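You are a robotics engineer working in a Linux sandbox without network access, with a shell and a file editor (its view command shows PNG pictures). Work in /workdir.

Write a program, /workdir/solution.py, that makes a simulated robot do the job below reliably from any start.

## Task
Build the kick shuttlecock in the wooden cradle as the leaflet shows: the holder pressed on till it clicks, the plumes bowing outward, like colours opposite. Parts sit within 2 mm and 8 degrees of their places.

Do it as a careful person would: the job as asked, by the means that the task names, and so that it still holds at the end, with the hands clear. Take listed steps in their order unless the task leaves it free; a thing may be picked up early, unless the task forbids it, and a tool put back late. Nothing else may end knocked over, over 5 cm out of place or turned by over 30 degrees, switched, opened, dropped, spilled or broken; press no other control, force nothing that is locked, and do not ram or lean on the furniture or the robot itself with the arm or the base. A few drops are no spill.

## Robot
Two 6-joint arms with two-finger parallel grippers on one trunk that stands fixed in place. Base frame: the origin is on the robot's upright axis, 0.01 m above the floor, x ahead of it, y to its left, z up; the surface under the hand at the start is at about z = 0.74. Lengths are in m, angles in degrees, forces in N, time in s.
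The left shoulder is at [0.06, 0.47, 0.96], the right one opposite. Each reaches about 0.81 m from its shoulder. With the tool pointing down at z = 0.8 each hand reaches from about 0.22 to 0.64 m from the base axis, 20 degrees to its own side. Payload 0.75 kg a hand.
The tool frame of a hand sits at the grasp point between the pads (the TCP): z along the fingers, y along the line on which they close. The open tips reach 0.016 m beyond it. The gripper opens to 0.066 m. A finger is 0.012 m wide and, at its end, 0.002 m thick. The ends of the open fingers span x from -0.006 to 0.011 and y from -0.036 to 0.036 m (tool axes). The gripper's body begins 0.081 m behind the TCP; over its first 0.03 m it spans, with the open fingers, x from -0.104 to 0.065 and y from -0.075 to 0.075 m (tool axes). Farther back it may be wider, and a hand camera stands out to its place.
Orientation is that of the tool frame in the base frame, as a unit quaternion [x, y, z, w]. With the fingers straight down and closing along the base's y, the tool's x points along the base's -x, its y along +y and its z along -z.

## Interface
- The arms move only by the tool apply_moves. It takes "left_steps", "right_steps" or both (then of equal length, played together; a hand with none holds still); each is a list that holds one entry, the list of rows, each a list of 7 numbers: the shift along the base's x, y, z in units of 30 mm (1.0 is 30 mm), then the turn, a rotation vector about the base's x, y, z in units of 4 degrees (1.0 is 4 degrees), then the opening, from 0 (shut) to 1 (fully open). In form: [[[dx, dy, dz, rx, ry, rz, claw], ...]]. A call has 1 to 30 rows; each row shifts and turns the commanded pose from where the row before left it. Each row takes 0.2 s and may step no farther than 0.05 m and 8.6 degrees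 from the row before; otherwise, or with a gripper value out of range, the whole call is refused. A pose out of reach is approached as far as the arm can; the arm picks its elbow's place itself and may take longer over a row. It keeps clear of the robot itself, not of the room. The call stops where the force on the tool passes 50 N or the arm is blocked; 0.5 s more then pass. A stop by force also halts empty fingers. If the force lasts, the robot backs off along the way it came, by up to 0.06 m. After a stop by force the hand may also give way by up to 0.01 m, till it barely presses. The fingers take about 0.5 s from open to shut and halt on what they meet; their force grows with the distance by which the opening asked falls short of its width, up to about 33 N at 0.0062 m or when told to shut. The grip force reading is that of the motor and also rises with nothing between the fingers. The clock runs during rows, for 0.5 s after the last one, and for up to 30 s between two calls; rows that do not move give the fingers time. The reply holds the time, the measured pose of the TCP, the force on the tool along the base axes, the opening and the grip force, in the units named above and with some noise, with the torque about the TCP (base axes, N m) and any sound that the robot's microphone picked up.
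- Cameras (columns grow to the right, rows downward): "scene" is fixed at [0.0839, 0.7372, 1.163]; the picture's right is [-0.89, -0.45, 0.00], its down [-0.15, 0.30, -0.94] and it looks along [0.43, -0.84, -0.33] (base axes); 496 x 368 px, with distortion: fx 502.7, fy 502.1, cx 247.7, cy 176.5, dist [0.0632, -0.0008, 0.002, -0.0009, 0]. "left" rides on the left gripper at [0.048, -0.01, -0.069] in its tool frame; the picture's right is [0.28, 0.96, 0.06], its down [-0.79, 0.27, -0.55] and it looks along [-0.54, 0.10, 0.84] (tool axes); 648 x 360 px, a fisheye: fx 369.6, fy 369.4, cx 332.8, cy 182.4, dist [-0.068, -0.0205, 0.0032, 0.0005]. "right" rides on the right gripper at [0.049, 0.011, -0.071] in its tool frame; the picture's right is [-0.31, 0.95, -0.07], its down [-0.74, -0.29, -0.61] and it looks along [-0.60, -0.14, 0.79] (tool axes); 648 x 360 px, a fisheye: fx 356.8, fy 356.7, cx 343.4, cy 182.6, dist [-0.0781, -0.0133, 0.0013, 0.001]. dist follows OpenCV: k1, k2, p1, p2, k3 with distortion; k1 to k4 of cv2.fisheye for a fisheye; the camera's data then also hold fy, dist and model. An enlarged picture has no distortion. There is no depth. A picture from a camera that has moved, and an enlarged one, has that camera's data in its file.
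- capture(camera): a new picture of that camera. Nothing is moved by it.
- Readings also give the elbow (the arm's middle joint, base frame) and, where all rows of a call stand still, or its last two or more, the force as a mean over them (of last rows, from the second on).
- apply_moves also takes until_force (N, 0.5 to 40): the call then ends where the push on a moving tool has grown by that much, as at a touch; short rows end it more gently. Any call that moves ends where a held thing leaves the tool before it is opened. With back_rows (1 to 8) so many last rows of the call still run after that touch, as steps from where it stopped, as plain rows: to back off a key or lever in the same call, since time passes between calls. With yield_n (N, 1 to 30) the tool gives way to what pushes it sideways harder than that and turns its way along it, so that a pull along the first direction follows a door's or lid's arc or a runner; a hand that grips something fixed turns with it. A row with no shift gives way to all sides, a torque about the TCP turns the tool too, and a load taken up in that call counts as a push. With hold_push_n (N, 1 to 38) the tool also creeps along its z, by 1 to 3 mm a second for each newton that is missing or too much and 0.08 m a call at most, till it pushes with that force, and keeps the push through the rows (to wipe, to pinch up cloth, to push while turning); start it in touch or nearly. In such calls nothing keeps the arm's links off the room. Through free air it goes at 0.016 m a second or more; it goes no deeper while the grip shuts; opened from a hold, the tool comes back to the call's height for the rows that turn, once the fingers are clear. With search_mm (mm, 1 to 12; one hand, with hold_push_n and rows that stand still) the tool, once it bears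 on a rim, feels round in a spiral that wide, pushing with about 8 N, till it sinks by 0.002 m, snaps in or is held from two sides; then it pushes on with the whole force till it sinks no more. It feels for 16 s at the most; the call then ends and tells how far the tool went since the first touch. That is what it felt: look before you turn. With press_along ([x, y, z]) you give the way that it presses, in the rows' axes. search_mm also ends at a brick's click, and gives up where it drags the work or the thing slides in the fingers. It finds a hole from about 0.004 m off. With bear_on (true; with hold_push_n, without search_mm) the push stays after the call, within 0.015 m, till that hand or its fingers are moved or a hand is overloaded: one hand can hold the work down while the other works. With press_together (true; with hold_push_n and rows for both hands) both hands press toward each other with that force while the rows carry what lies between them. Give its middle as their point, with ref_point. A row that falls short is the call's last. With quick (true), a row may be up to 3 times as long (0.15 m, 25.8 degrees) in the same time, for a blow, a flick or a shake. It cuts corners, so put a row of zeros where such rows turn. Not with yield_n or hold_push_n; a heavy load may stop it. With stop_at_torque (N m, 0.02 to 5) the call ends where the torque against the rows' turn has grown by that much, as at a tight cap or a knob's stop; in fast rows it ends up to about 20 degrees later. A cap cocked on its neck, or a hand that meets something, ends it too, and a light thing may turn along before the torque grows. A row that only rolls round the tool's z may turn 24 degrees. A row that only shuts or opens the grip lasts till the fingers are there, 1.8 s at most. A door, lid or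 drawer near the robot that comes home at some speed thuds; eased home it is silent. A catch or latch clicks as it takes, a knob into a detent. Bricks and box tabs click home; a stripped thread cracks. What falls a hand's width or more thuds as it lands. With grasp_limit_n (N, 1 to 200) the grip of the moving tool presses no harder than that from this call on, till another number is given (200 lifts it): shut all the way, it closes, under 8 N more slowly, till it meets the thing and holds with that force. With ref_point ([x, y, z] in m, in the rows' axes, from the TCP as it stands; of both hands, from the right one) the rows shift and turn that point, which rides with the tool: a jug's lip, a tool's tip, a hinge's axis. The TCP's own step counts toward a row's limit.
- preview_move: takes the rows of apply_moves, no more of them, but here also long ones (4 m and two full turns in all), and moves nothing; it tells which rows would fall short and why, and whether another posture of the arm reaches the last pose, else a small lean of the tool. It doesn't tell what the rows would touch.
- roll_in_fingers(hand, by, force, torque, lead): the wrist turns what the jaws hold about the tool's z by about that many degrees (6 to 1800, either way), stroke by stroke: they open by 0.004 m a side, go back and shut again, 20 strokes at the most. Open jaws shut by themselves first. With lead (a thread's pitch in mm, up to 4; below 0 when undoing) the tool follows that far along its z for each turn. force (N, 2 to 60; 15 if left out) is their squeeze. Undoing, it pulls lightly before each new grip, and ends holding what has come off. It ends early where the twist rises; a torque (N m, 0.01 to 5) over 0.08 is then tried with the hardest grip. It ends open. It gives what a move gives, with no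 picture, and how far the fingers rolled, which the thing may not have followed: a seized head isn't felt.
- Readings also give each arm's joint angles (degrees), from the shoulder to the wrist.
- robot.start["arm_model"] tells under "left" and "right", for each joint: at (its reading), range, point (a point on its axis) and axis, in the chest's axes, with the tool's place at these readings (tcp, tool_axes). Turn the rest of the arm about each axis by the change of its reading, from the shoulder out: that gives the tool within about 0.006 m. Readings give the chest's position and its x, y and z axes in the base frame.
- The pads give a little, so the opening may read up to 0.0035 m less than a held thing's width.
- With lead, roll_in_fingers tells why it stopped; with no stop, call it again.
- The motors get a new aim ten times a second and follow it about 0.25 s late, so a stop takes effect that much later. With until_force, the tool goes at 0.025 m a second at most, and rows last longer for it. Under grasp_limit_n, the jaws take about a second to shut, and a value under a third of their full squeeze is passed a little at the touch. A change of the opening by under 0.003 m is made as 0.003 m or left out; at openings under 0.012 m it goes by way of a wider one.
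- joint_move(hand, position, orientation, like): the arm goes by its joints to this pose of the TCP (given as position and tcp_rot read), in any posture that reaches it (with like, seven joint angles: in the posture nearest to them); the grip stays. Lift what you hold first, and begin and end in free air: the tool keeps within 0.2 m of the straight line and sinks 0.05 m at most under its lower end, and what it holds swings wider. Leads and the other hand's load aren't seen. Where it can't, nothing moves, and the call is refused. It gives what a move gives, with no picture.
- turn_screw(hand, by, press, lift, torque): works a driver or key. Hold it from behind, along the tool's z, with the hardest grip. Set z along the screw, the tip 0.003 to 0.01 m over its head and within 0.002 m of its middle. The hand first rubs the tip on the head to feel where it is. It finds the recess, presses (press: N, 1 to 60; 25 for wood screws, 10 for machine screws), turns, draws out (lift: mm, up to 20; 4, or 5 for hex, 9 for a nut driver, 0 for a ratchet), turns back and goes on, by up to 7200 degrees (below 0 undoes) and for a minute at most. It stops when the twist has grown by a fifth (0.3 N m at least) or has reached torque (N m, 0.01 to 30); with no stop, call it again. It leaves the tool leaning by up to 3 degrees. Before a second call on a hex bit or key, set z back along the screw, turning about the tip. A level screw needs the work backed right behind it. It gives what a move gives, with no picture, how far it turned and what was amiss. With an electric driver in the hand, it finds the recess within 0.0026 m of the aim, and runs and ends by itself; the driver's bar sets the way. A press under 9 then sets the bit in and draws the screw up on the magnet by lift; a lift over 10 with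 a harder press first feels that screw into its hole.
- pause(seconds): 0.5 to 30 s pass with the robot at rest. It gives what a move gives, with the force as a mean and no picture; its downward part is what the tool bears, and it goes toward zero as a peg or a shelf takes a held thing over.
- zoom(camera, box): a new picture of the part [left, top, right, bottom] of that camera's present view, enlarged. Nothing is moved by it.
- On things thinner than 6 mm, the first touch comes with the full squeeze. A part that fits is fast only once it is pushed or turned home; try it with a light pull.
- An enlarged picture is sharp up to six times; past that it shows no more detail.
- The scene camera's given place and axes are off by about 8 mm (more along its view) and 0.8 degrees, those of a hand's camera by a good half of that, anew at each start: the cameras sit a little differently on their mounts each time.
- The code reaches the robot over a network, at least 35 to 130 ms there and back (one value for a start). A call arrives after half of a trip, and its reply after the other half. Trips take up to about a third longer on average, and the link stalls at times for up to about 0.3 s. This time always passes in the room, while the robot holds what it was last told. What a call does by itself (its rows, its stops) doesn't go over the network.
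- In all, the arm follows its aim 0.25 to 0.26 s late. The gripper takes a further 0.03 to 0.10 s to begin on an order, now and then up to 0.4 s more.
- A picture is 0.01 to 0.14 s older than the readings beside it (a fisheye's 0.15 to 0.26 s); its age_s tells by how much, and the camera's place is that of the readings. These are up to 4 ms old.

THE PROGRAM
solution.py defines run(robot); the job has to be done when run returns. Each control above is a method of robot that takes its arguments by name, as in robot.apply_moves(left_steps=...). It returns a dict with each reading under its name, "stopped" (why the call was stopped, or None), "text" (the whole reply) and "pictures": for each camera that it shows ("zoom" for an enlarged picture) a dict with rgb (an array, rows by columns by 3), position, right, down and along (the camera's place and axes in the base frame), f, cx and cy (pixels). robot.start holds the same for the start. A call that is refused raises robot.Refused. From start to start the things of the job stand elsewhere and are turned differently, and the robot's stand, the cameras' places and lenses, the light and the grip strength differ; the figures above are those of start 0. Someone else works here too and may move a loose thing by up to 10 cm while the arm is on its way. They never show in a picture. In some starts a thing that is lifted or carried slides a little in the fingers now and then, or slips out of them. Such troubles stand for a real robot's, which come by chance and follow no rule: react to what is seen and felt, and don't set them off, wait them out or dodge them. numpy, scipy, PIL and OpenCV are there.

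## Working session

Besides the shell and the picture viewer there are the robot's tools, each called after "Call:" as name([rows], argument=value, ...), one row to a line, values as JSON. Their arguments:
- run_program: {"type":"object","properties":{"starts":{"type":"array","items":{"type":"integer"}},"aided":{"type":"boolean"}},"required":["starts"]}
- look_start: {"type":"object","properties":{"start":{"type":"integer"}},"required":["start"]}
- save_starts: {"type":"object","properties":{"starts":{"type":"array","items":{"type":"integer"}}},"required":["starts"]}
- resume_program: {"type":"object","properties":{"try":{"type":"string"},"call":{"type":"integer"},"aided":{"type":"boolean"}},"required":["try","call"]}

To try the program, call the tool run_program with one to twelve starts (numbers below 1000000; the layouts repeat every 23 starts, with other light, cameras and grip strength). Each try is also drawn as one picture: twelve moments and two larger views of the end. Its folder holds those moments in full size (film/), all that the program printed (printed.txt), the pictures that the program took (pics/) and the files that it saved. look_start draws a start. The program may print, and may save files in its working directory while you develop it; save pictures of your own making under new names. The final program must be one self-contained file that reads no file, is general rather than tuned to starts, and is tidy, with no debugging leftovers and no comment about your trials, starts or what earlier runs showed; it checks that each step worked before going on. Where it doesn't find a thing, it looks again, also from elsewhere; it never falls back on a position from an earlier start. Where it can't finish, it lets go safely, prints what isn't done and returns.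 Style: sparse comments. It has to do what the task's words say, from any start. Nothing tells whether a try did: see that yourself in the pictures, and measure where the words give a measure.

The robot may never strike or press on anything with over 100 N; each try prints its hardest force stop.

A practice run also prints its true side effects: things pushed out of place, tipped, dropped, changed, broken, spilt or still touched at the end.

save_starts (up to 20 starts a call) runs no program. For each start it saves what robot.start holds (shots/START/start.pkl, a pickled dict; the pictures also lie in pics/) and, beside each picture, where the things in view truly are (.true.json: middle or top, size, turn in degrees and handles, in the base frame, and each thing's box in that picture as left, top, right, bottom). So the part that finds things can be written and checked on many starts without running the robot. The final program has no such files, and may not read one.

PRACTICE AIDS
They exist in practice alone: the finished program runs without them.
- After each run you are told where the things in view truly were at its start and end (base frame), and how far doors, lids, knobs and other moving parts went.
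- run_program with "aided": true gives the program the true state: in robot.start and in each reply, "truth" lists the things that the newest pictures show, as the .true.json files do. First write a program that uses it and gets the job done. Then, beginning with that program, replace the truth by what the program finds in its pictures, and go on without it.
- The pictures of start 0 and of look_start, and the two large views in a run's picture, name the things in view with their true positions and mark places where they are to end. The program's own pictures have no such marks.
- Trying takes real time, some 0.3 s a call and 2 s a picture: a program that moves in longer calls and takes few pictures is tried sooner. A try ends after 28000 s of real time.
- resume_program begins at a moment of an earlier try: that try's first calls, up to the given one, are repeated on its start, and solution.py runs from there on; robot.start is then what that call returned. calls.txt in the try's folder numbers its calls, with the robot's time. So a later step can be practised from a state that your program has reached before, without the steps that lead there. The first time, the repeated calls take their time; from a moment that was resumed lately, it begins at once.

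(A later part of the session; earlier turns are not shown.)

```bash
cd /workdir; cat src/d_fit.py src/e_find.py
```

```text
# ---------------------------------------------------------------- fitting shapes to pictures

# So many neighbouring points of an outline share their error.
ALIKE = 8
# Ranges of hue, saturation and value, with the leaflet's paper as white.
COLOURS = {
    'pink': ((320, 352), (0.38, 2), (0.3, 9)),
    'green': ((92, 146), (0.3, 2), (0.2, 9)),
    'red': ((351, 369), (0.55, 2), (0.3, 9)),
    'yellow': ((44, 58), (0.57, 2), (0.45, 9)),
    'blue': ((214, 246), (0.42, 2), (0.12, 9)),
    'black': (None, (-1, 0.3), (-1, 0.36)),
    'white': (None, (-1, 0.17), (0.5, 9)),
    'steel': (None, (-1, 0.19), (0.45, 9)),
    'wood': ((28, 46), (0.28, 0.7), (0.2, 9)),
}


def likeness(colour, rgb, shade=0.0):
    """How well pixels go with a colour; shade is what they count if only shadow or glare explains them."""
    h, s, v = np.moveaxis(cv2.cvtColor(np.float32(rgb), cv2.COLOR_RGB2HSV), -1, 0)
    hue, saturation, value = COLOURS[colour]

    def within(x, limits, soft):
        return np.clip(1 + np.minimum(x - limits[0], limits[1] - x) / soft, 0, 1)

    lit, shaded = within(v, value, 0.1), within(2.5 * v, value, 0.15)
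    like = np.maximum(within(s, saturation, 0.13) * lit, shade * within(s, saturation, 0.28) * np.maximum(lit, shaded))
    if hue:
        middle = (hue[0] + hue[1]) / 2
        like *= within(middle + wrap(h - middle, 360), hue, 4 + (hue[1] - hue[0]) / 5)
    return like


class Body:
    """A shape at a pose T, given in the base frame or, while it is held, in that hand's tool frame."""
    squash = match = seen = 0.0

    def __init__(self, shape, T=None, scale=1.0, hand=None):
        self.shape, self.T, self.scale, self.hand = shape, T, scale, hand

    @property
    def pivot(self):
        """The point at which the body is pinched or stands, else its middle."""
        return apply(inv(self.T), PINCH) if self.hand else self.shape.middle * self.scale * (self.T[2, 2] < 0.9)

    @property
    def merit(self):
        return self.match * self.seen / (self.seen + 30)

    def belied(self, least):
        """Whether the last fit speaks against this pose, which it cannot if it saw little of the body."""
        return self.match < least * self.seen / (self.seen + 30)

    def pose_in(self, view):
        return view.tools[self.hand] @ self.T if self.hand else self.T

    def local(self, view, points):
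        return apply(inv(self.pose_in(view)), points) / self.scale

    def shows(self, colour, point):
        gaps = self.shape.gaps(apply(inv(self.T), point) / self.scale)
        return np.any((gaps < 4 * MM) & (self.shape.paint == colour))


class Outline:
    """The edges of a body that one view shows, with the picture's likeliest edges near each."""

    def __init__(self, body, view, others, reach):
        self.body, self.view, self.squash = body, view, body.squash if body.hand else 0
        shape, T, eye = body.shape, body.pose_in(view), view.T[:3, 3]
        own_eye = body.local(view, eye)
        facing = dot(shape.normals, unit(own_eye - shape.points))
        rim = (facing[0] * facing[1] < 0) | ((shape.owner < 0) & (facing[0] > 0.15))
        crease = (facing.min(0) > 0.1) & (dot(*shape.normals) < 0.5)
        i = np.flatnonzero(rim | crease)
        world = apply(T, body.scale * shape.points[i])
        uv = view.project(world)
        seen = np.all((uv > 4) & (uv < view.size - 5), axis=1)
        i, world = i[seen], world[seen]
        lifted = shape.points[i] + (shape.owner[i] < 0)[:, None] * shape.normals[0, i] * 0.1 * MM
        hidden = shape.crossed(lifted, own_eye, 0.03 * MM) & (shape.owner[i, None] != np.arange(len(shape.first)))
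        hidden = hidden.any(1) | view.behind_hands(world)
        for other in others:
            if other is not body:
                hidden |= other.shape.crossed(other.local(view, world), other.local(view, eye), -0.1 * MM).any(1)
        self.i, world = i[~hidden], world[~hidden]
        self.rim = rim[self.i]
        if not len(world):
            return
        self.uv = view.project(world)
        along = view.project(world + shape.steps[self.i] @ T[:3, :3].T) - self.uv
        outward = view.project(world + MM * shape.out[self.i] @ T[:3, :3].T) - self.uv
        self.normal = unit(along[:, ::-1] * [1, -1])
        self.normal *= np.where(dot(self.normal, outward) < 0, -1, 1)[:, None]
        breadth = np.clip(3 * facing[:, self.i].max(0) + 5 * (1 + dot(*shape.normals[:, self.i])), 0, 1)
        self.weight = np.minimum(norm(along) / 4, 1) * np.where(self.rim, 1, 0.5) * breadth ** 2
        self.distance = norm(world - eye).mean()
        self.zoom = view.f / self.distance
        self.find_edges(max((reach + self.squash) * self.zoom, 3))

    def find_edges(self, span):
        step = max(span / 20, 1)
        n = int(span / step) + 4
        line = np.float32(self.uv[:, None] + (step * np.arange(-n, n + 1))[:, None] * self.normal[:, None])
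        rgb = cv2.remap(self.view.image, line, None, cv2.INTER_LINEAR, borderMode=cv2.BORDER_REPLICATE)
        colours, like = self.body.shape.colour[self.i], np.zeros(rgb.shape[:2])
        for colour in set(colours):
            like[colours == colour] = likeness(colour, rgb[colours == colour], 0.5)

        def at(array, shift):
            return array[:, 3 + shift:2 * n - 2 + shift]

        before, here, after = (norm(at(rgb, k + 1) - at(rgb, k - 1)) for k in (-1, 0, 1))
        contrast = norm(at(rgb, 2) - at(rgb, -2)) / (0.1 + norm(at(rgb, 0)))
        inside, outside = np.maximum(at(like, -1), at(like, -2)), np.minimum(at(like, 2), at(like, 3))
        score = inside * (1 - 0.6 * outside) * np.clip((contrast - 0.03) / 0.2, 0, 1)
        score *= (here >= before) & (here > after)
        place = step * (np.arange(3 - n, n - 2) + (after - before) / np.maximum(2 * (2 * here - before - after), 1e-6))
        best = np.argsort(-score, axis=1)[:, :4]
        self.score = np.take_along_axis(score, best, 1)
        self.place = np.take_along_axis(place, best, 1) * (self.score > 0)

    def variance(self, width):
        return ((width + self.squash) * self.zoom) ** 2 + 0.8 ** 2

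    def pull(self, width):
        """Per edge point: where it is, how far off the picture's edge lies in pixels, and the trust in that."""
        world = apply(self.body.pose_in(self.view), self.body.scale * self.body.shape.points[self.i])
        miss = self.place - dot(self.view.project(world) - self.uv, self.normal)[:, None]
        trust = self.score * np.exp(-0.5 * miss ** 2 / self.variance(width))
        total = trust.sum(1)
        return world, dot(trust, miss) / (total + 1e-9), total / (total + 0.1) * self.weight


def fit(doubts, views, reach, others=(), wobble=0.4 * MM):
    """Moves bodies onto their edges in the views and notes how much of each is seen, and what share of that matches.

    doubts gives for each body the spread of its shift, its turn about its pivot and its scale; each view may be off by wobble.
    """
    bodies = list(doubts)
    first, pivots = [(b.T, b.scale) for b in bodies], {b: pose(p=b.pivot) for b in bodies}
    for view in views:
        view.shift = np.zeros(3)
    n, spread = 7 * len(bodies), np.r_[np.ravel([doubts[b] for b in bodies]), np.repeat(wobble * np.ones(len(views)), 3)]
    while True:
        outlines = [Outline(b, v, {*bodies, *others}, reach) for b in bodies for v in views]
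        outlines = [o for o in outlines if len(o.i) > 3]
        for width in reach * np.geomspace(0.6, 0.15, 7):
            off = [np.r_[between(T @ pivots[b], b.T @ pivots[b]), b.scale - scale] for b, (T, scale) in zip(bodies, first)]
            H, g = np.diag(spread ** -2), -np.concatenate(off + [v.shift for v in views]) / spread ** 2
            for o in outlines:
                world, miss, trust = o.pull(width)
                T, camera = o.body.pose_in(o.view), o.view.T
                local = apply(inv(camera), world)
                slope = np.c_[o.normal, -dot(o.normal, local[:, :2]) / local[:, 2]] * o.view.f / local[:, 2:]
                carrier = T[:3, :3] @ o.body.T[:3, :3].T
                slope, lever = slope @ camera[:3, :3].T @ carrier, (world - T[:3, 3]) @ carrier
                turning = np.cross(lever - o.body.T[:3, :3] @ pivots[o.body][:3, 3], slope)
                J = np.c_[slope, turning, dot(slope, lever) / o.body.scale, -slope @ carrier.T]
                k = np.r_[7 * bodies.index(o.body) + np.arange(7), n + 3 * views.index(o.view) + np.arange(3)]
                trust = trust / o.variance(width) / ALIKE
                H[np.ix_(k, k)] += J.T @ (J * trust[:, None])
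                g[k] += J.T @ (trust * miss)
            change = np.linalg.solve(H, g)
            for body, step in zip(bodies, change[:n].reshape(-1, 7)):
                body.T, body.scale = nudged(body.T @ pivots[body], step[:6]) @ inv(pivots[body]), body.scale + step[6]
            for view, step in zip(views, change[n:].reshape(-1, 3)):
                view.shift = view.shift + step
        if reach < 0.9 * MM:
            break
        reach = max(reach / 2, 0.8 * MM)
    fit.outlines, fit.cov = outlines, inv(H)  # dev
    for body, (T, _) in zip(bodies, first):
        if body.shape.round:
            body.T = body.T @ turn('z', between(inv(T) @ body.T, pose())[5])
        body.match, body.seen = match([o for o in outlines if o.body is body])


def match(outlines):
    """The matching share of some outlines, as a geometric mean over their colours, and their length."""
    if not outlines:
        return 0.0, 0.0
    colour = np.concatenate([o.body.shape.colour[o.i] for o in outlines])
    trust = np.concatenate([o.pull(0.2 * MM)[2] * o.rim for o in outlines])
    weight = np.concatenate([o.weight * o.rim for o in outlines])
    good, length = np.transpose([(trust[colour == c].sum(), weight[colour == c].sum()) for c in set(colour)])
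    return float(np.exp(np.average(np.log((good + 1) / (length + 5)), weights=np.clip(length, 1, 60)))), float(length.sum())


# ---------------------------------------------------------------- finding the parts

def doubt(shift, turn):
    return np.r_[shift * np.full(3, MM), turn * np.full(3, DEG), 1e-5]


FIXED, FIRM, NEAR, HELD = doubt(0.01, 0.01), doubt(0.5, 1), doubt(1.5, 1.5), doubt(2, 6)
SEATED, LEVEL, LOOSE = doubt((0.7, 0.7, 2), 3), doubt(10, (0.3, 0.3, 20)), doubt(10, 20)
ANY_SIZE = np.r_[np.zeros(6), 0.05]
FAINT, FAIR, GOOD, SURE = 0.28, 0.4, 0.55, 0.68
STROKE = 0.01
AREA = np.array([(0.2, -0.5), (0.76, 0.5)])


def freedom(T):
    return LEVEL if abs(T[2, 2]) > 0.9999 else LOOSE


def sample(image, uv):
    flat = np.float32(uv).reshape(-1, 2)
    rows = np.resize(flat, (len(flat) // 4096 + 1, min(len(flat), 4096), 2))
    return cv2.remap(image, rows, None, cv2.INTER_LINEAR).ravel()[:len(flat)].reshape(uv.shape[:-1])


@lru_cache(120)
def colour_map(view, colour, blur):
    if blur:
        return cv2.GaussianBlur(colour_map(view, colour, 0), (0, 0), blur * view.f) * view.clear
    like = likeness(colour, view.image)
    if colour == 'white':
        pale = view.image.min(-1)
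        ridge = cv2.morphologyEx(pale, cv2.MORPH_TOPHAT, np.ones((int(0.02 * view.f) * 2 + 1,) * 2))
        like *= np.clip(5 * ridge / (pale + 0.01) - 0.4, 0, 1)
    return like


def evidence(views, colour, points, blur=0.002):
    """How much the views agree that these points of the room have this colour."""
    total = count = 0
    for view in views:
        uv = view.project(points)
        total, count = total + sample(colour_map(view, colour, blur), uv), count + sample(view.clear, uv)
    return total / np.maximum(count + 0.3, 2.5)


def showing(views, point, most=8):
    good = [v for v in views if sample(v.clear, v.project([point]))[0] > 0.5]
    return sorted(good, key=lambda v: norm(v.T[:3, 3] - point))[:most]


class Part(Body):
    """A body that is looked for by a ring of its colour and pinched across its width at one of the heights in grips.

    It enters its seat at the height entry, is let go at the height rest and then tips by one of its wobbles.
    """
    width, grips, skews, squeeze = 0, (), (0,), 200
    entry, rest, lean = 0, 0, 8
    lookalikes, wobbles, seat, aims = (), [(0, 0, 0)], None, ()

    def __init__(self, name, shape, colour, ring_height, ring_radii):
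        super().__init__(shape)
        self.name, self.colour = name, colour
        self.mark, self.radii = ring_height * MM * UP, np.array(ring_radii) * MM

    @property
    def mm(self):
        return MM * self.scale

    @property
    def opening(self):
        return round(self.width * self.mm + STROKE, 3)

    def axis_at(self, height):
        return pose(p=height * self.mm * UP)

    def awkwardness(self, height, yaw, lean):
        return np.minimum(0.6 * lean ** 2, 1.5)

    def settled(self, yaw):
        """The yaw to which a pinch at this yaw turns the part."""
        return yaw

    def pinched(self):
        """Where shutting fingers bring the part in their frame."""
        axis = self.axis_at(self.pivot[2] / self.mm)
        A = self.T @ axis
        along = unit(A[:3, 2] * [1, 0, 1])
        R = rot(unit(np.cross(A[:3, 2], along)) * np.arcsin(abs(A[1, 2]))) @ A[:3, :3]
        yaw = angle_about(along, R[:, 1], np.eye(3)[1])
        return pose(R, A[:3, 3] * [1, 0, 1]) @ turn('z', yaw - self.settled(yaw)) @ inv(axis)

    def slips(self, count):
        """Poses in the hand that the part may have slipped to, the likelier ones first."""
        spread = np.sqrt(np.arange(count) / 40) * np.c_[[20 * DEG, 35 * DEG, 6 * MM]]
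        swing, roll, slide = np.random.default_rng(0).normal(0, spread)
        axis = self.axis_at(self.pivot[2] / self.mm)
        rolled = self.T @ axis @ turn('z', roll * (not self.shape.round)) @ pose(p=np.outer(slide, UP)) @ inv(axis)
        return pose(p=PINCH) @ turn('y', swing) @ pose(p=-PINCH) @ rolled

    def fills(self, gap):
        """Whether the part can be between fingers that have shut this far."""
        return gap > self.width * self.mm / 4

    def upright(self, T):
        return T

    def marked_at(self, R, place):
        return pose(R, place - R @ self.mark * self.scale)

    def patterns(self, x, y):
        r, (inner, outer) = np.hypot(x, y), self.radii * self.scale
        yield (r >= inner) & (r <= outer), (r < inner - 4 * MM) | (abs(r - outer - 8 * MM) < 4 * MM)

    def spots(self, views, floor):
        """The places in the work area whose colours look most like this part's."""
        (low, high), cell = np.c_[AREA, (floor, floor + 0.06)], np.array([2.5, 2.5, 4]) * MM
        points = np.stack(np.meshgrid(*map(np.arange, low, high, cell), indexing='ij'), axis=-1)
        colour = np.stack([evidence(views, self.colour, layer) for layer in np.moveaxis(points, 2, 0)], axis=-1)
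        score = np.max([cv2.filter2D(colour, -1, on / on.sum() - off / off.sum())
                        for on, off in self.patterns(*np.mgrid[-16:17, -16:17] * cell[0])], axis=0)
        peaks = (score == ndimage.maximum_filter(score, (7, 7, 5))) & (score > 0.12)
        return points[peaks][np.argsort(-score[peaks] * self.promise(views, points[peaks]))]

    def promise(self, views, places):
        return 1

    def guesses(self, views, place, floor, fallen):
        yield pose(p=np.r_[place[:2], floor + 4 * MM])
        for turns in [(0, 0)] + [(yaw, tilt) for yaw in range(0, 360, 40) for tilt in (40, 90, 135)] * fallen:
            yield self.marked_at(Rotation.from_euler('ZY', turns, degrees=True).as_matrix(), place)

    def search(self, views, floor, others, hints, count, first):
        """Bodies like this one, at the hinted poses or elsewhere above the floor, the best match first."""
        found, tried = [], 0

        def attempt(T, turns=self.lookalikes):
            body = Body(self.shape, T, self.scale)
            fit({body: freedom(T) + first * ANY_SIZE}, showing(views, apply(T, self.mark)), 5 * MM, others)
            mark = apply(body.T, self.mark * body.scale)
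            sunk = self.shape.round and apply(body.T, body.scale * self.shape.points)[:, 2].min() < floor
            rivals = [b for b in found if b.shows(self.colour, mark)]
            if not (sunk or any(b.merit > body.merit for b in rivals) or any(b.shows(self.colour, mark) for b in others)):
                found[:] = [b for b in found if b not in rivals] + [body]
            for vector in turns if body.match > FAIR else ():
                attempt(self.marked_at(body.T[:3, :3] @ rot(np.radians(vector)), mark), ())

        def sure():
            return [b for b in found if b.match > SURE]

        for T in hints:
            attempt(T)
        for place in self.spots(views, floor) if len(sure()) < count else ():
            near = showing(views, place)
            if len(near) > 1 and not any(b.shows(self.colour, place) for b in sure() + others):
                tried += 1
                for T in self.guesses(near, place, floor, not first):
                    attempt(T)
            if len(sure()) >= count or tried == 10:
                break
        log(self.name, np.sort([b.match for b in found])[::-1])  # dev
        return sorted([b for b in found if b.match > FAIR], key=lambda b: -b.match)


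class Cradle(Part):
    lookalikes = (0, 0, 30), (0, 0, 60)

    def __init__(self):
        super().__init__('cradle', CRADLE, 'steel', 15, (20, 26))


class Foot(Part):
    width, grips, squeeze, squash = 7, (18.5,), 2, 0.8 * MM
    entry, rest, lean = 3, 4.5, 3.5

    def __init__(self):
        super().__init__('rubber foot', FOOT, 'black', 7, (0, 17))


class Disc(Part):
    squeeze = 10

    def __init__(self, name, colour, radius, height, level):
        super().__init__(name, disc_shape(colour, radius, height), colour, height, (4, radius - 0.7))
        self.width, self.grips, self.level = 2 * radius, (height / 2,), level
        self.entry, self.rest = PIN_TOP - level, PIN_TOP - level + 1.5

    def upright(self, T):
        return T if T[2, 2] > 0 else T @ pose(p=self.mark * self.scale) @ turn('x', np.pi)


class Holder(Part):
    width, grips, level = 23.9, (17,), 17
    entry, lookalikes = PIN_TOP - level, ((0, 0, 30), (0, 0, 60), (180, 0, 0))

    def __init__(self):
        super().__init__('feather holder', HOLDER, 'blue', 14, (0, 11))


class Plume(Part):
    """Pinched by its plug, its shaft or the faces of its vane."""
    width, grips, skews = 2.8, (11, 29, 48, 93, 107, 120), (0, 15, -15, 30, -30, 45, -45)
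    entry, wobbles = 14, [(0, 4, 0), (3, 4, 0), (-3, 4, 0), (0, 0, 0)]

    def __init__(self, vane):
        super().__init__(vane + ' plume', plume_shape(vane), 'white', 25, (0, 0))
        self.vane = vane

    def axis_at(self, height):
        slope = np.arctan((spine(height + 4) - spine(height - 4)) / 8)
        return pose(rot([0, slope, 0]), np.array([spine(height), 0, height]) * self.mm)

    def awkwardness(self, height, yaw, lean):
        on_shaft = abs(height - 29) / 100 + np.exp((abs(np.cos(lean)) - 0.75) / 0.1) + 2.5 * (yaw - self.settled(yaw)) ** 2
        on_vane = height / 80 + 11 * np.cos(yaw) ** 2
        return np.where(height < 58, on_shaft, on_vane)

    def settled(self, yaw):
        return yaw - wrap(yaw, np.pi / 2)

    def fills(self, gap):
        return super().fills(gap) or self.pivot[2] > 55 * self.mm

    def patterns(self, x, y):
        for angle in np.arange(0, 180, 10) * DEG:
            along, across = abs(x * np.cos(angle) + y * np.sin(angle)), abs(y * np.cos(angle) - x * np.sin(angle))
            yield (along < 22 * MM) & (across < 1.3 * MM), (along < 22 * MM) & (abs(across - 6 * MM) < 2 * MM)

    def promise(self, views, places):
        """How much of the vane's colour lies at the right distance from each place."""
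        round_it = np.concatenate([circle(r, z, sides=120) for r in (65, 80) for z in range(-16, 21, 4)]) * MM
        return np.clip([evidence(views, self.vane, place + round_it).max() for place in places], 0.02, 0.4)

    def guesses(self, views, place, floor, fallen):
        """The pose that puts shaft and vane on their colours, by a random search."""
        rng = np.random.default_rng(0)
        shaft = np.array([(spine(z), 0, z) for z in (2, 8, 15, 25, 35, 45, 54, 62)]) * MM * self.scale
        vane = np.array([(spine(z), y, z) for z, w in ((72, 4), (88, 9), (108, 9), (120, 4)) for y in (-w, w)])
        vane = vane * MM * self.scale
        R = Rotation.from_euler('ZYZ', rng.uniform((0, 50, 0), (360, 120, 360), (20000, 3)), degrees=True).as_matrix()
        places = place + rng.normal(0, MM, (20000, 3)) + R[:, :, 2] * rng.normal(0, 8 * MM, (20000, 1))
        for blur in np.repeat([0.008, 0.005, 0.002], 3):
            T = self.marked_at(R, places)
            score = np.sqrt(evidence(views, 'white', apply(T, shaft), blur)).mean(1) ** 3
            score *= 0.02 + np.sqrt(evidence(views, self.vane, apply(T, vane), blur)).mean(1)
            best = np.repeat(np.argsort(-score)[:100], 20)
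            R = R[best] @ rot(rng.normal(0, [5 * blur, 5 * blur, 50 * blur], (2000, 3)))
            places = places[best] + rng.normal(0, 0.15 * blur, (2000, 3)) + R[:, :, 2] * rng.normal(0, 2 * MM, (2000, 1))
        return T[best[:1]]
```

```bash
cd /workdir; cat src/f_room.py src/g_plan.py src/dev.py
```

```text
# ---------------------------------------------------------------- the room

CELL = 1.5 * MM


def mismatch(views, images, z):
    """For each cell of the work area, how much the views disagree if it is at this height."""
    size = tuple(np.ceil((AREA[1] - AREA[0]) / CELL).astype(int))
    total, squares, count = np.zeros(size + (9,), np.float32), np.zeros(size, np.float32), np.zeros(size, np.float32)
    for view, image in zip(views, images):
        lens = np.array([[view.f, 0, view.centre[0]], [0, view.f, view.centre[1]], [0, 0, 1]])
        plane = np.c_[[0, CELL, 0], [CELL, 0, 0], np.r_[AREA[0], z] - view.T[:3, 3]]
        flat = cv2.warpPerspective(image, lens @ view.T[:3, :3].T @ plane, size[::-1], flags=cv2.INTER_LINEAR | cv2.WARP_INVERSE_MAP)
        seen = cv2.erode(np.uint8(flat[..., 3] > 0.99), None)
        x, y, w, h = cv2.boundingRect(seen)
        if min(w, h) > 2:
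            part = np.s_[y:y + h, x:x + w]
            colour = np.ascontiguousarray(flat[part][..., :3])
            slope = np.dstack([cv2.Sobel(colour, -1, 1, 0), cv2.Sobel(colour, -1, 0, 1)])
            slope /= np.sqrt(np.einsum('ijk,ijk->ij', slope, slope) + 0.05)[..., None]
            looks = np.dstack([slope, cv2.transform(colour, 4 * np.eye(3) - 1.1)]) * seen[part][..., None]
            total[part] += looks
            squares[part] += np.einsum('ijk,ijk->ij', looks, looks)
            count[part] += seen[part]
    common = np.einsum('ijk,ijk->ij', total, total) / np.maximum(count, 1)
    return np.where(count < 3, np.nan, np.sqrt(np.abs(squares - common) / np.maximum(count - 1, 1)))


def height_map(views, table, parts):
    """Heights over the table of all but the parts, by a plane sweep with semi-global smoothing."""
    images = []
    for view in views:
        rays = view.ray(np.transpose(np.indices(view.size)))
        covered = np.zeros(view.clear.shape, np.uint8)
        for part in parts:
            for corners in part.shape.pieces:
                outline = np.int32(view.project(apply(part.pose_in(view), part.scale * corners)).clip(-9999, 9999))
                cv2.fillConvexPoly(covered, cv2.convexHull(outline), 1)
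        usable = view.clear * (1 - cv2.dilate(covered, None)) * (-rays[..., 2] > (view.T[2, 3] - table) / 0.6)
        images.append(np.dstack([np.log(view.image + 0.05), usable]))
    heights = np.arange(0, 90, 2.5) * MM
    cost = np.array([mismatch(views, images, table + h) for h in heights])
    cost = np.minimum(cost - np.nanmedian(cost[0]), 0.2)
    cost = np.where(np.isnan(cost), np.nan_to_num(cost[0]), cost) + np.float32(1.8 * heights + 0.05 * (heights > 0))[:, None, None]
    total = np.zeros_like(cost)
    for axis in (1, 2):
        for way in (1, -1):
            run = np.zeros_like(cost.take(0, axis))
            for line, out in zip(np.moveaxis(cost, axis, 0)[::way], np.moveaxis(total, axis, 0)[::way]):
                run = run - run.min(0)
                run = line + np.minimum(np.minimum(run, 1.2), ndimage.minimum_filter1d(run, 3, axis=0) + 0.3)
                out += run
    return ndimage.grey_opening(ndimage.median_filter(heights[total.argmin(0)], 3), 3)


def room_points(heights, table, marks):
    """Points on the tops and walls of a height map, and columns under the marks on tall things."""
    foot = ndimage.minimum_filter(heights, 3)
    levels = np.arange(5, 90, 2.5)[:, None, None] * MM
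    k, i, j = np.nonzero((levels < heights + MM) & (levels > foot - MM))
    low = np.c_[AREA[0] + CELL * np.c_[i, j], table + levels.ravel()[k]]
    tall = marks[marks[:, 2] > table + 0.07]
    tall = tall[(norm(tall[:, None] - tall) < 0.04).sum(1) > 3]
    columns = [(x, y, z) for x, y, top in tall for z in np.arange(top + 0.02, table, -0.01)]
    return thinned(np.r_[low, np.reshape(columns, (-1, 3))], 2.5 * MM)


# ---------------------------------------------------------------- planning

PARK = np.radians([0, -10, 90, 0, 90, 0])
AMPLE = 0.02
LINK_RADIUS = 0.045
HOPELESS = 40


def backed(T, by):
    return T @ pose(p=(0, 0, -by))


def short_of(T):
    return shifted(backed(T, 0.022), 0.03 * UP)


def margin(points):
    """The room left round points of the hand, which grows away from the finger tips."""
    return 0.06 * norm(points - PINCH).clip(0, 0.15)


def hand_clearance(poses, shape, points):
    out = []
    for back in inv(poses):
        x, y, z = local = back[:3, :3] @ points.T + back[:3, 3:]
        near = local.T[(np.maximum(abs(x), abs(y)) < 0.07 - z) & (abs(x + 0.025) < 0.12) & (abs(y) < 0.105) & (z > -0.23)]
        out.append(np.min(shape.gaps(near).min(1) - margin(near), initial=AMPLE))
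    return np.array(out)


def tightness(clearance):
    return 2.5 * np.exp(-clearance / (3 * MM))


def strain(chain, q):
    """A cost for postures near a joint's end, a straight elbow or a straight wrist."""
    spare = np.minimum(q - chain.range[:, 0], chain.range[:, 1] - q) / DEG + [0, 2.5, 0, 0, 0, 0]
    _, _, elbow, twist, wrist, roll = np.moveaxis(q / DEG, -1, 0)
    cost = np.exp((8 - spare) / 4).sum(-1) + np.exp((38 - elbow) / 8) + np.exp((20 - wrist) / 6)
    return np.where((spare.min(-1) > 3) & (elbow > 27) & (wrist > 10), cost + (twist / 300) ** 2 + (roll / 400) ** 2, np.inf)


def link_axes(chain, q):
    shoulder, elbow, wrist = np.moveaxis(chain.links(q), -2, 0)
    return np.concatenate([np.linspace(shoulder, elbow, 8, axis=-2), np.linspace(elbow, wrist, 12, axis=-2)], axis=-2)


def arm_points(arm, q, hand=True):
    ball = LINK_RADIUS * unit(box(*[(-1, 0, 1)] * 3))
    links = (link_axes(arm.chain, q)[:, None] + ball).reshape(-1, 3)
    return np.r_[links, apply(arm.chain.fk(q), hand_shape(round(arm.gap, 3)).skin)] if hand else links


class Space:
    """What one arm has to keep clear of; load holds the points of what it carries, in the tool frame."""

    def __init__(self, arm, table, points, hand, load=None):
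        self.arm, self.chain, self.table, self.points, self.hand, self.load = arm, arm.chain, table, points, hand, load
        self.coarse, self.corners = cKDTree(thinned(points, 8 * MM)), np.concatenate(hand.pieces)

    def clearance(self, q):
        T = self.chain.fk(q)
        tips = cKDTree(T[:, :3, 3])
        near = [points[tips.query(points, distance_upper_bound=r)[0] < r] for points, r in ((self.points, 0.05), (self.coarse.data, 0.24))]
        x, _, z = np.moveaxis(apply(T, self.corners), -1, 0)
        off_trunk = np.maximum(x - 0.17, np.minimum(z - 0.91, x - 0.14))
        gaps = [hand_clearance(T, self.hand, np.concatenate(near))[:, None], off_trunk,
                z - self.table + 4 * MM - 2 * margin(self.corners),
                self.coarse.query(link_axes(self.chain, q), distance_upper_bound=0.08)[0] - LINK_RADIUS - 0.01]
        if self.load is not None:
            load = apply(T, self.load)
            gaps += [self.coarse.query(load, distance_upper_bound=0.03)[0] - 3 * MM, load[..., 2] - self.table]
        return np.concatenate(gaps, axis=1).min(1)

    def dislike(self, poses):
        """A cost for tool poses like those at which something has gone wrong."""
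        weight = np.array([2, 2, 2, 15])
        return sum(2 * np.exp(-np.sum(((poses - T) * weight) ** 2, axis=(1, 2))) for T in self.arm.failures)

    def cost(self, poses, rise, back=0.05):
        """How awkward each tool pose is, with the ways straight up and straight back from it."""
        flat = poses.reshape(-1, 4, 4)
        _, first, copies = np.unique(flat.round(5) + 0, axis=0, return_index=True, return_inverse=True)
        T = flat[first]
        q = self.chain.ik(np.array([T, backed(T, 0.015), shifted(T, 0.5 * rise * UP), backed(T, back), shifted(T, rise * UP)]))
        cost = strain(self.chain, q).max(0) + self.dislike(T)
        cost[apply(T, self.corners)[..., 2].min(1) < self.table - 6 * MM] = np.inf
        able = cost < HOPELESS
        if able.any():
            cost[able] += sum(share * tightness(self.clearance(q[k, able])) for k, share in enumerate((0.6, 0.3, 0.3)))
        return cost[copies].reshape(poses.shape[:-2])

    def path(self, goal):
        """Joint positions that lead to the goal, from a road map whose legs are checked as they are needed."""
        rng, ends = np.random.default_rng(0), np.array([self.arm.q, goal])
        poses, at_ends = self.chain.fk(ends), self.clearance(ends)

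        def lack(q):
            from_ends = norm(self.chain.fk(q)[:, None, :3, 3] - poses[:, :3, 3])
            wanted = np.minimum(np.min(at_ends - 3 * MM + 0.15 * from_ends, axis=1), 0.8 * AMPLE)
            return np.maximum(wanted - self.clearance(q), 0)

        ways = rng.normal(0.7 * UP, 0.6, (20, 2, 3)) - poses[:, :3, 2] * rng.uniform(0, 1.5, (20, 2, 1))
        raised = self.chain.ik(shifted(poses, ways * rng.uniform(0.02, 0.12, (20, 2, 1))))
        folded = ends + (PARK - ends) * rng.uniform(0, 1, (20, 2, 6)) ** [1, 2, 2, 3, 3, 3]
        stops = np.r_[raised, folded, [[PARK, PARK]]].reshape(-1, 6)
        stops = np.r_[ends, stops[strain(self.chain, stops) < HOPELESS]]
        stops = stops[lack(stops) == 0]
        length, lacks = norm((stops[:, None] - stops) * [40, 40, 30, 14, 14, 9]) + 3, np.full((len(stops),) * 2, -1.0)
        while True:
            blocked = np.sum(lacks > 0, axis=0)
            cost = length + np.where(lacks < 0, length ** 1.5 * blocked.sum() / 200, 10 * (lacks / MM) ** 2)
            route, onward = [0], dijkstra(cost, indices=1, return_predecessors=True)[1]
            while route[-1] != 1:
                route.append(onward[route[-1]])
            legs = lacks[route[:-1], route[1:]]
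            if legs.min() >= 0:
                break
            a, b = route[np.argmax((legs < 0) * (1 + blocked[route[1:]] + blocked[route[:-1]])):][:2]
            lacks[a, b] = lacks[b, a] = min(lack(np.linspace(stops[a], stops[b], int(length[a, b]))).max(), AMPLE)
        log('  path', self.arm.side, np.sum(lacks >= 0) // 2, -legs.max() / MM, at_ends / MM) if np.sum(lacks >= 0) > 20 else 0  # dev
        if legs.max() > 11 * MM:
            raise Trouble(f'the {self.arm.side} arm has no free way')
        return stops[route[1:]]

    def viewpoint(self, point, rival, hides, nearest):
        """A posture that shows a point from the side, across the line of sight of a camera at rival."""
        heading, slope, roll, distance = grid(np.arange(0, 360, 12) * DEG, np.array([12, 22, 34, 48, 65]) * DEG,
                                              np.arange(0, 360, 45) * DEG, np.geomspace(nearest, nearest + 0.16, 4))
        T = pose(p=point) @ turn('z', heading) @ turn('y', np.pi / 2 + slope) @ turn('z', roll)
        T = T @ pose(p=-np.c_[0.03 - 0.38 * distance, 0 * distance, distance])
        q, way_in, eyes = self.chain.ik(T), self.chain.ik(backed(T, 0.06)), apply(T, self.arm.mount[:3, 3])
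        sight = unit(eyes - point)
        cost = strain(self.chain, q) + 6 * distance + 2.5 * dot(sight, unit(rival - point)) ** 2 + 3 * (sight[:, 2] - 0.45) ** 2
        cost += strain(self.chain, way_in) / 4 + self.dislike(T)
        best, choice = HOPELESS, None
        for batch in np.array_split(np.argsort(cost)[:1200], 30):
            batch = batch[cost[batch] < best]
            for postures in q, way_in:
                batch = batch[self.clearance(postures[batch]) > 0.9 * AMPLE] if len(batch) else batch
            for k in batch:
                total = cost[k] + 6 * hides(eyes[k]).mean()
                if total < best:
                    best, choice = total, q[k]
        if choice is None:
            raise Trouble(f'the {self.arm.side} arm has no place to look from')
        return choice


class Grasps:
    """Tool poses in a part's frame that pinch it: first as the fingers meet it, held after it has turned in them."""

    def __init__(self, part, askew):
        height, yaw, lean = grid(part.grips, np.arange(0, 360, 15) * DEG, np.arange(-180, 180, 5 if askew else 10) * DEG)
        axes, tools = np.array([part.axis_at(h) for h in height]), turn('y', np.pi + lean) @ pose(p=-PINCH)
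        first, held = axes @ turn('z', yaw) @ turn('x', askew * DEG) @ tools, axes @ turn('z', part.settled(yaw)) @ tools
        self.opening = round(part.opening + abs(askew) / 3 * MM, 3)
        cost = part.awkwardness(height, yaw, lean)
        able = cost < 4.2
        skin = thinned(part.shape.skin * part.scale, 3 * MM)
        for G, opening in ((first, self.opening), (held, part.opening)):
            able[able] = hand_clearance(G[able], hand_shape(opening - 4 * MM), skin) > 0
        steady = able & (cost < 3) & (abs(yaw - part.settled(yaw)) < DEG)
        self.first, self.first_cost = first[able], cost[able] + abs(askew) / 8
        self.held, self.held_cost = (grasps(part).held, grasps(part).held_cost) if askew else (first[steady], cost[steady])
        self.becomes = cdist(*((G * [1, 1, 1, 50]).reshape(-1, 16) for G in (held[able], self.held))).argmin(1)


@lru_cache(48)
def grasps(part, askew=0):
    return Grasps(part, askew)


def handover_cost(part, given, taken):
    """A rough cost for each pair of grasps: the hands should face each other and pinch at different places."""
    a, b = (apply(G, PINCH + np.outer([-0.5, 0.5], [0, part.width * part.scale, 0])) for G in (given, taken))
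    apart = np.minimum(cdist(a[:, 0], b[:, 0]), cdist(a[:, 0], b[:, 1])) > 12 * MM
    return np.where(apart, 1.5 + np.exp((given[:, :3, 2] @ taken[:, :3, 2].T + 0.2) / 0.15), np.inf)


import pickle, time, io
np.set_printoptions(suppress=True, linewidth=220, precision=2)
_T0 = time.time()
LOGFILE = 'log.txt'
def log(*a):
    if LOGFILE is None:
        print(*a); return
    with open(LOGFILE, 'a') as f:
        print(f'[{time.time()-_T0:.0f}]', *[round(float(x), 3) if isinstance(x, float) else x for x in a], file=f)
def pack(v):
    d = {k: x for k, x in v.__dict__.items() if not k.startswith('_') and k not in ('image', 'clear')}
    d['rgb'] = cv2.imencode('.png', v.rgb)[1]
    return d
def unpack(d):
    v = View.__new__(View); v.__dict__.update(d); v.rgb = cv2.imdecode(d['rgb'], 1); v.shift = np.zeros(3)
    return v

def overlay(view, outlines, crop=None, size=480):
    os_ = [o for o in outlines if o.view is view]
    P = [(view.project(w), t / o.weight.clip(1e-9)) for o in os_ for w, m, t in [o.pull(0.2 * MM)]]
    lo, span = np.zeros(2), float(view.size.max())
    if crop and P:
        a = np.concatenate([p for p, _ in P]); span = np.ptp(a, axis=0).max() * crop + 8; lo = (a.min(0) + a.max(0)) / 2 - span / 2
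    k = size / span
    im = cv2.warpAffine(view.rgb, np.array([[k, 0, -lo[0] * k], [0, k, -lo[1] * k]]), (size, size), flags=cv2.INTER_CUBIC)
    im = np.uint8(255 * (im / 255) ** 0.8)
    for p, t in P:
        for q, w in zip((p - lo) * k, t):
            cv2.circle(im, tuple(int(x) for x in (q * 16).clip(-1e6, 1e6)), 14, (0, 255, 255) if w > .5 else (255, 0, 0), -1, cv2.LINE_AA, 4)
    return im

def restore(b, W):
    for a in b.arms.values(): a.correct(W['err'][a.side]); a.white = W['white'][a.side]
    for p, T in zip(b.parts, W['T']): p.T, p.scale = T, W['scale']
    b.decoys = [Body(b.washer.shape, T, W['scale']) for T in W['decoys']]
    b.table, b.room, b.marks = W['table'], W['room'], W['marks']
    b.cradle.T = b.cradle.T @ turn('z', -np.round(np.arctan2(b.cradle.T[1, 0], b.cradle.T[0, 0]) / (np.pi / 2)) * np.pi / 2)

MD = np.repeat([MM, DEG], 3)
def note(reply, arm):
    if reply['stopped'] or reply.get('heard'): log('  NOTE', reply['time'], reply['stopped'], reply.get('heard'))

LIMIT = 3000
DEV = dict(cache=False)
def where_raised():
    import traceback, sys
    return '>'.join(f.name for f in traceback.extract_tb(sys.exc_info()[2])[1:])
class Counting:
    def __init__(self, robot): self._r, self.n = robot, 0; self.start = robot.start; self.Refused = robot.Refused
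    def __getattr__(self, k):
        def call(**kw):
            t = time.time(); r = getattr(self._r, k)(**kw); self.n += 1; self.last = r
            with open('times.txt', 'a') as f: print(self.n, k, round(t - _T0, 1), round(time.time() - t, 1), r.get('time'), round(time.process_time(), 1), file=f)
            if time.time() - _T0 > LIMIT: raise KeyError('dev time limit')
            return r
        return call

def checkpoint(job, label):
    robot = job.arms['left'].robot
    if not isinstance(robot, Counting): return
    idx = {id(p): i for i, p in enumerate(job.parts)}
    S = dict(n=robot.n, start=robot.start, table=job.table, room=job.room, marks=job.marks, decoys=[(d.T, d.scale) for d in job.decoys],
             parts=[dict(T=p.T, scale=p.scale, hand=p.hand, seat=p.seat, aims=p.aims) for p in job.parts],
             arms={s: {k: getattr(a, k) for k in ('error', 'white', 'opening', 'command', 'band', 'doubt', 'q', 'gap', 'wrench')} for s, a in job.arms.items()})
    pickle.dump(S, open(f'ck{robot.n}.pkl', 'wb')); log('CHECKPOINT', robot.n, label)

def load_checkpoint(path, robot):
    S = pickle.load(open(path, 'rb')); robot.start, robot.n = S['start'], S['n']; job = Job(robot)
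    job.table, job.room, job.marks = S['table'], S['room'], S['marks']
    job.decoys = [Body(job.washer.shape, *d) for d in S['decoys']]
    for p, d in zip(job.parts, S['parts']): p.__dict__.update(d)
    for s, d in S['arms'].items(): job.arms[s].__dict__.update(d); job.arms[s].correct(d['error'])
    return job

def keep_views(job, views):
    keep_views.n = getattr(keep_views, 'n', 0) + 1
    pickle.dump([pack(v) for v in views], open(f'views{keep_views.n}.pkl', 'wb')); checkpoint(job, f'survey {keep_views.n} of {len(views)} views')

def dev_job(robot):
    import os
    cache = DEV['cache']
    robot = Counting(robot)
    n = int(os.getcwd().split('start')[-1].split('_')[0])
    if robot.start['time'] > 0: snap.job = load_checkpoint(open('/workdir/resume.txt').read().strip(), robot)
    else: snap.job = cached(robot, Job) if cache and os.path.exists(f'/workdir/sv/w{n}.pkl') else Job(robot)
    DEV['known'] = snap.job.marks is not None and not any(p.hand for p in snap.job.parts)
    return snap.job

def new_picture():
    new_picture.n = getattr(new_picture, 'n', -1) + 1
    if hasattr(snap, 'job'): snap.before = [p.T for p in snap.job.parts]
    return new_picture.n

def record(arm, before, aim, rows):
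    import sys
    with open('moves.pkl', 'ab') as f:
        pickle.dump(dict(side=arm.side, q0=before, q=arm.q, aim0=aim, aim=arm.aim, band=arm.band, doubt=np.diag(arm.doubt), sag=arm.sag(arm.q), rows=rows,
                         wrench=arm.wrench, kind=sys._getframe(2).f_code.co_name, n=arm.robot.n), f)

def snap(label, views, doubts=None, wobble=0):
    if doubts:
        keep = {p: (p.T, p.match, p.seen) for p in doubts}
        fit({p: FIXED for p in doubts}, views, 3 * MM, snap.job.known(), wobble)
        for p in doubts: p.T, p.match, p.seen = keep[p]
    snap.n = getattr(snap, 'n', 0) + 1
    if LOGFILE == 'log.txt':
        pickle.dump(dict(views=[{k: x for k, x in v.__dict__.items() if k not in ('image', 'clear', 'rgb')} for v in views], before=snap.before,
                         parts=[dict(T=p.T, hand=p.hand, seat=p.seat) for p in snap.job.parts]), open(f's{snap.n:03d}.pkl', 'wb'))
    im = np.hstack([overlay(v, fit.outlines, 1.25, 400) for v in views[-3:]])
    cv2.putText(im, f'{snap.n} {label}', (4, 392), 0, .5, (255, 255, 0))
    cv2.imwrite(f's{snap.n:03d}.jpg', im[..., ::-1]); return f'#{snap.n}'

def cached(robot, cls):
    import os
    n = int(os.getcwd().split('start')[-1]); b = cls(robot); restore(b, pickle.load(open(f'/workdir/sv/w{n}.pkl', 'rb')))
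    return b
```

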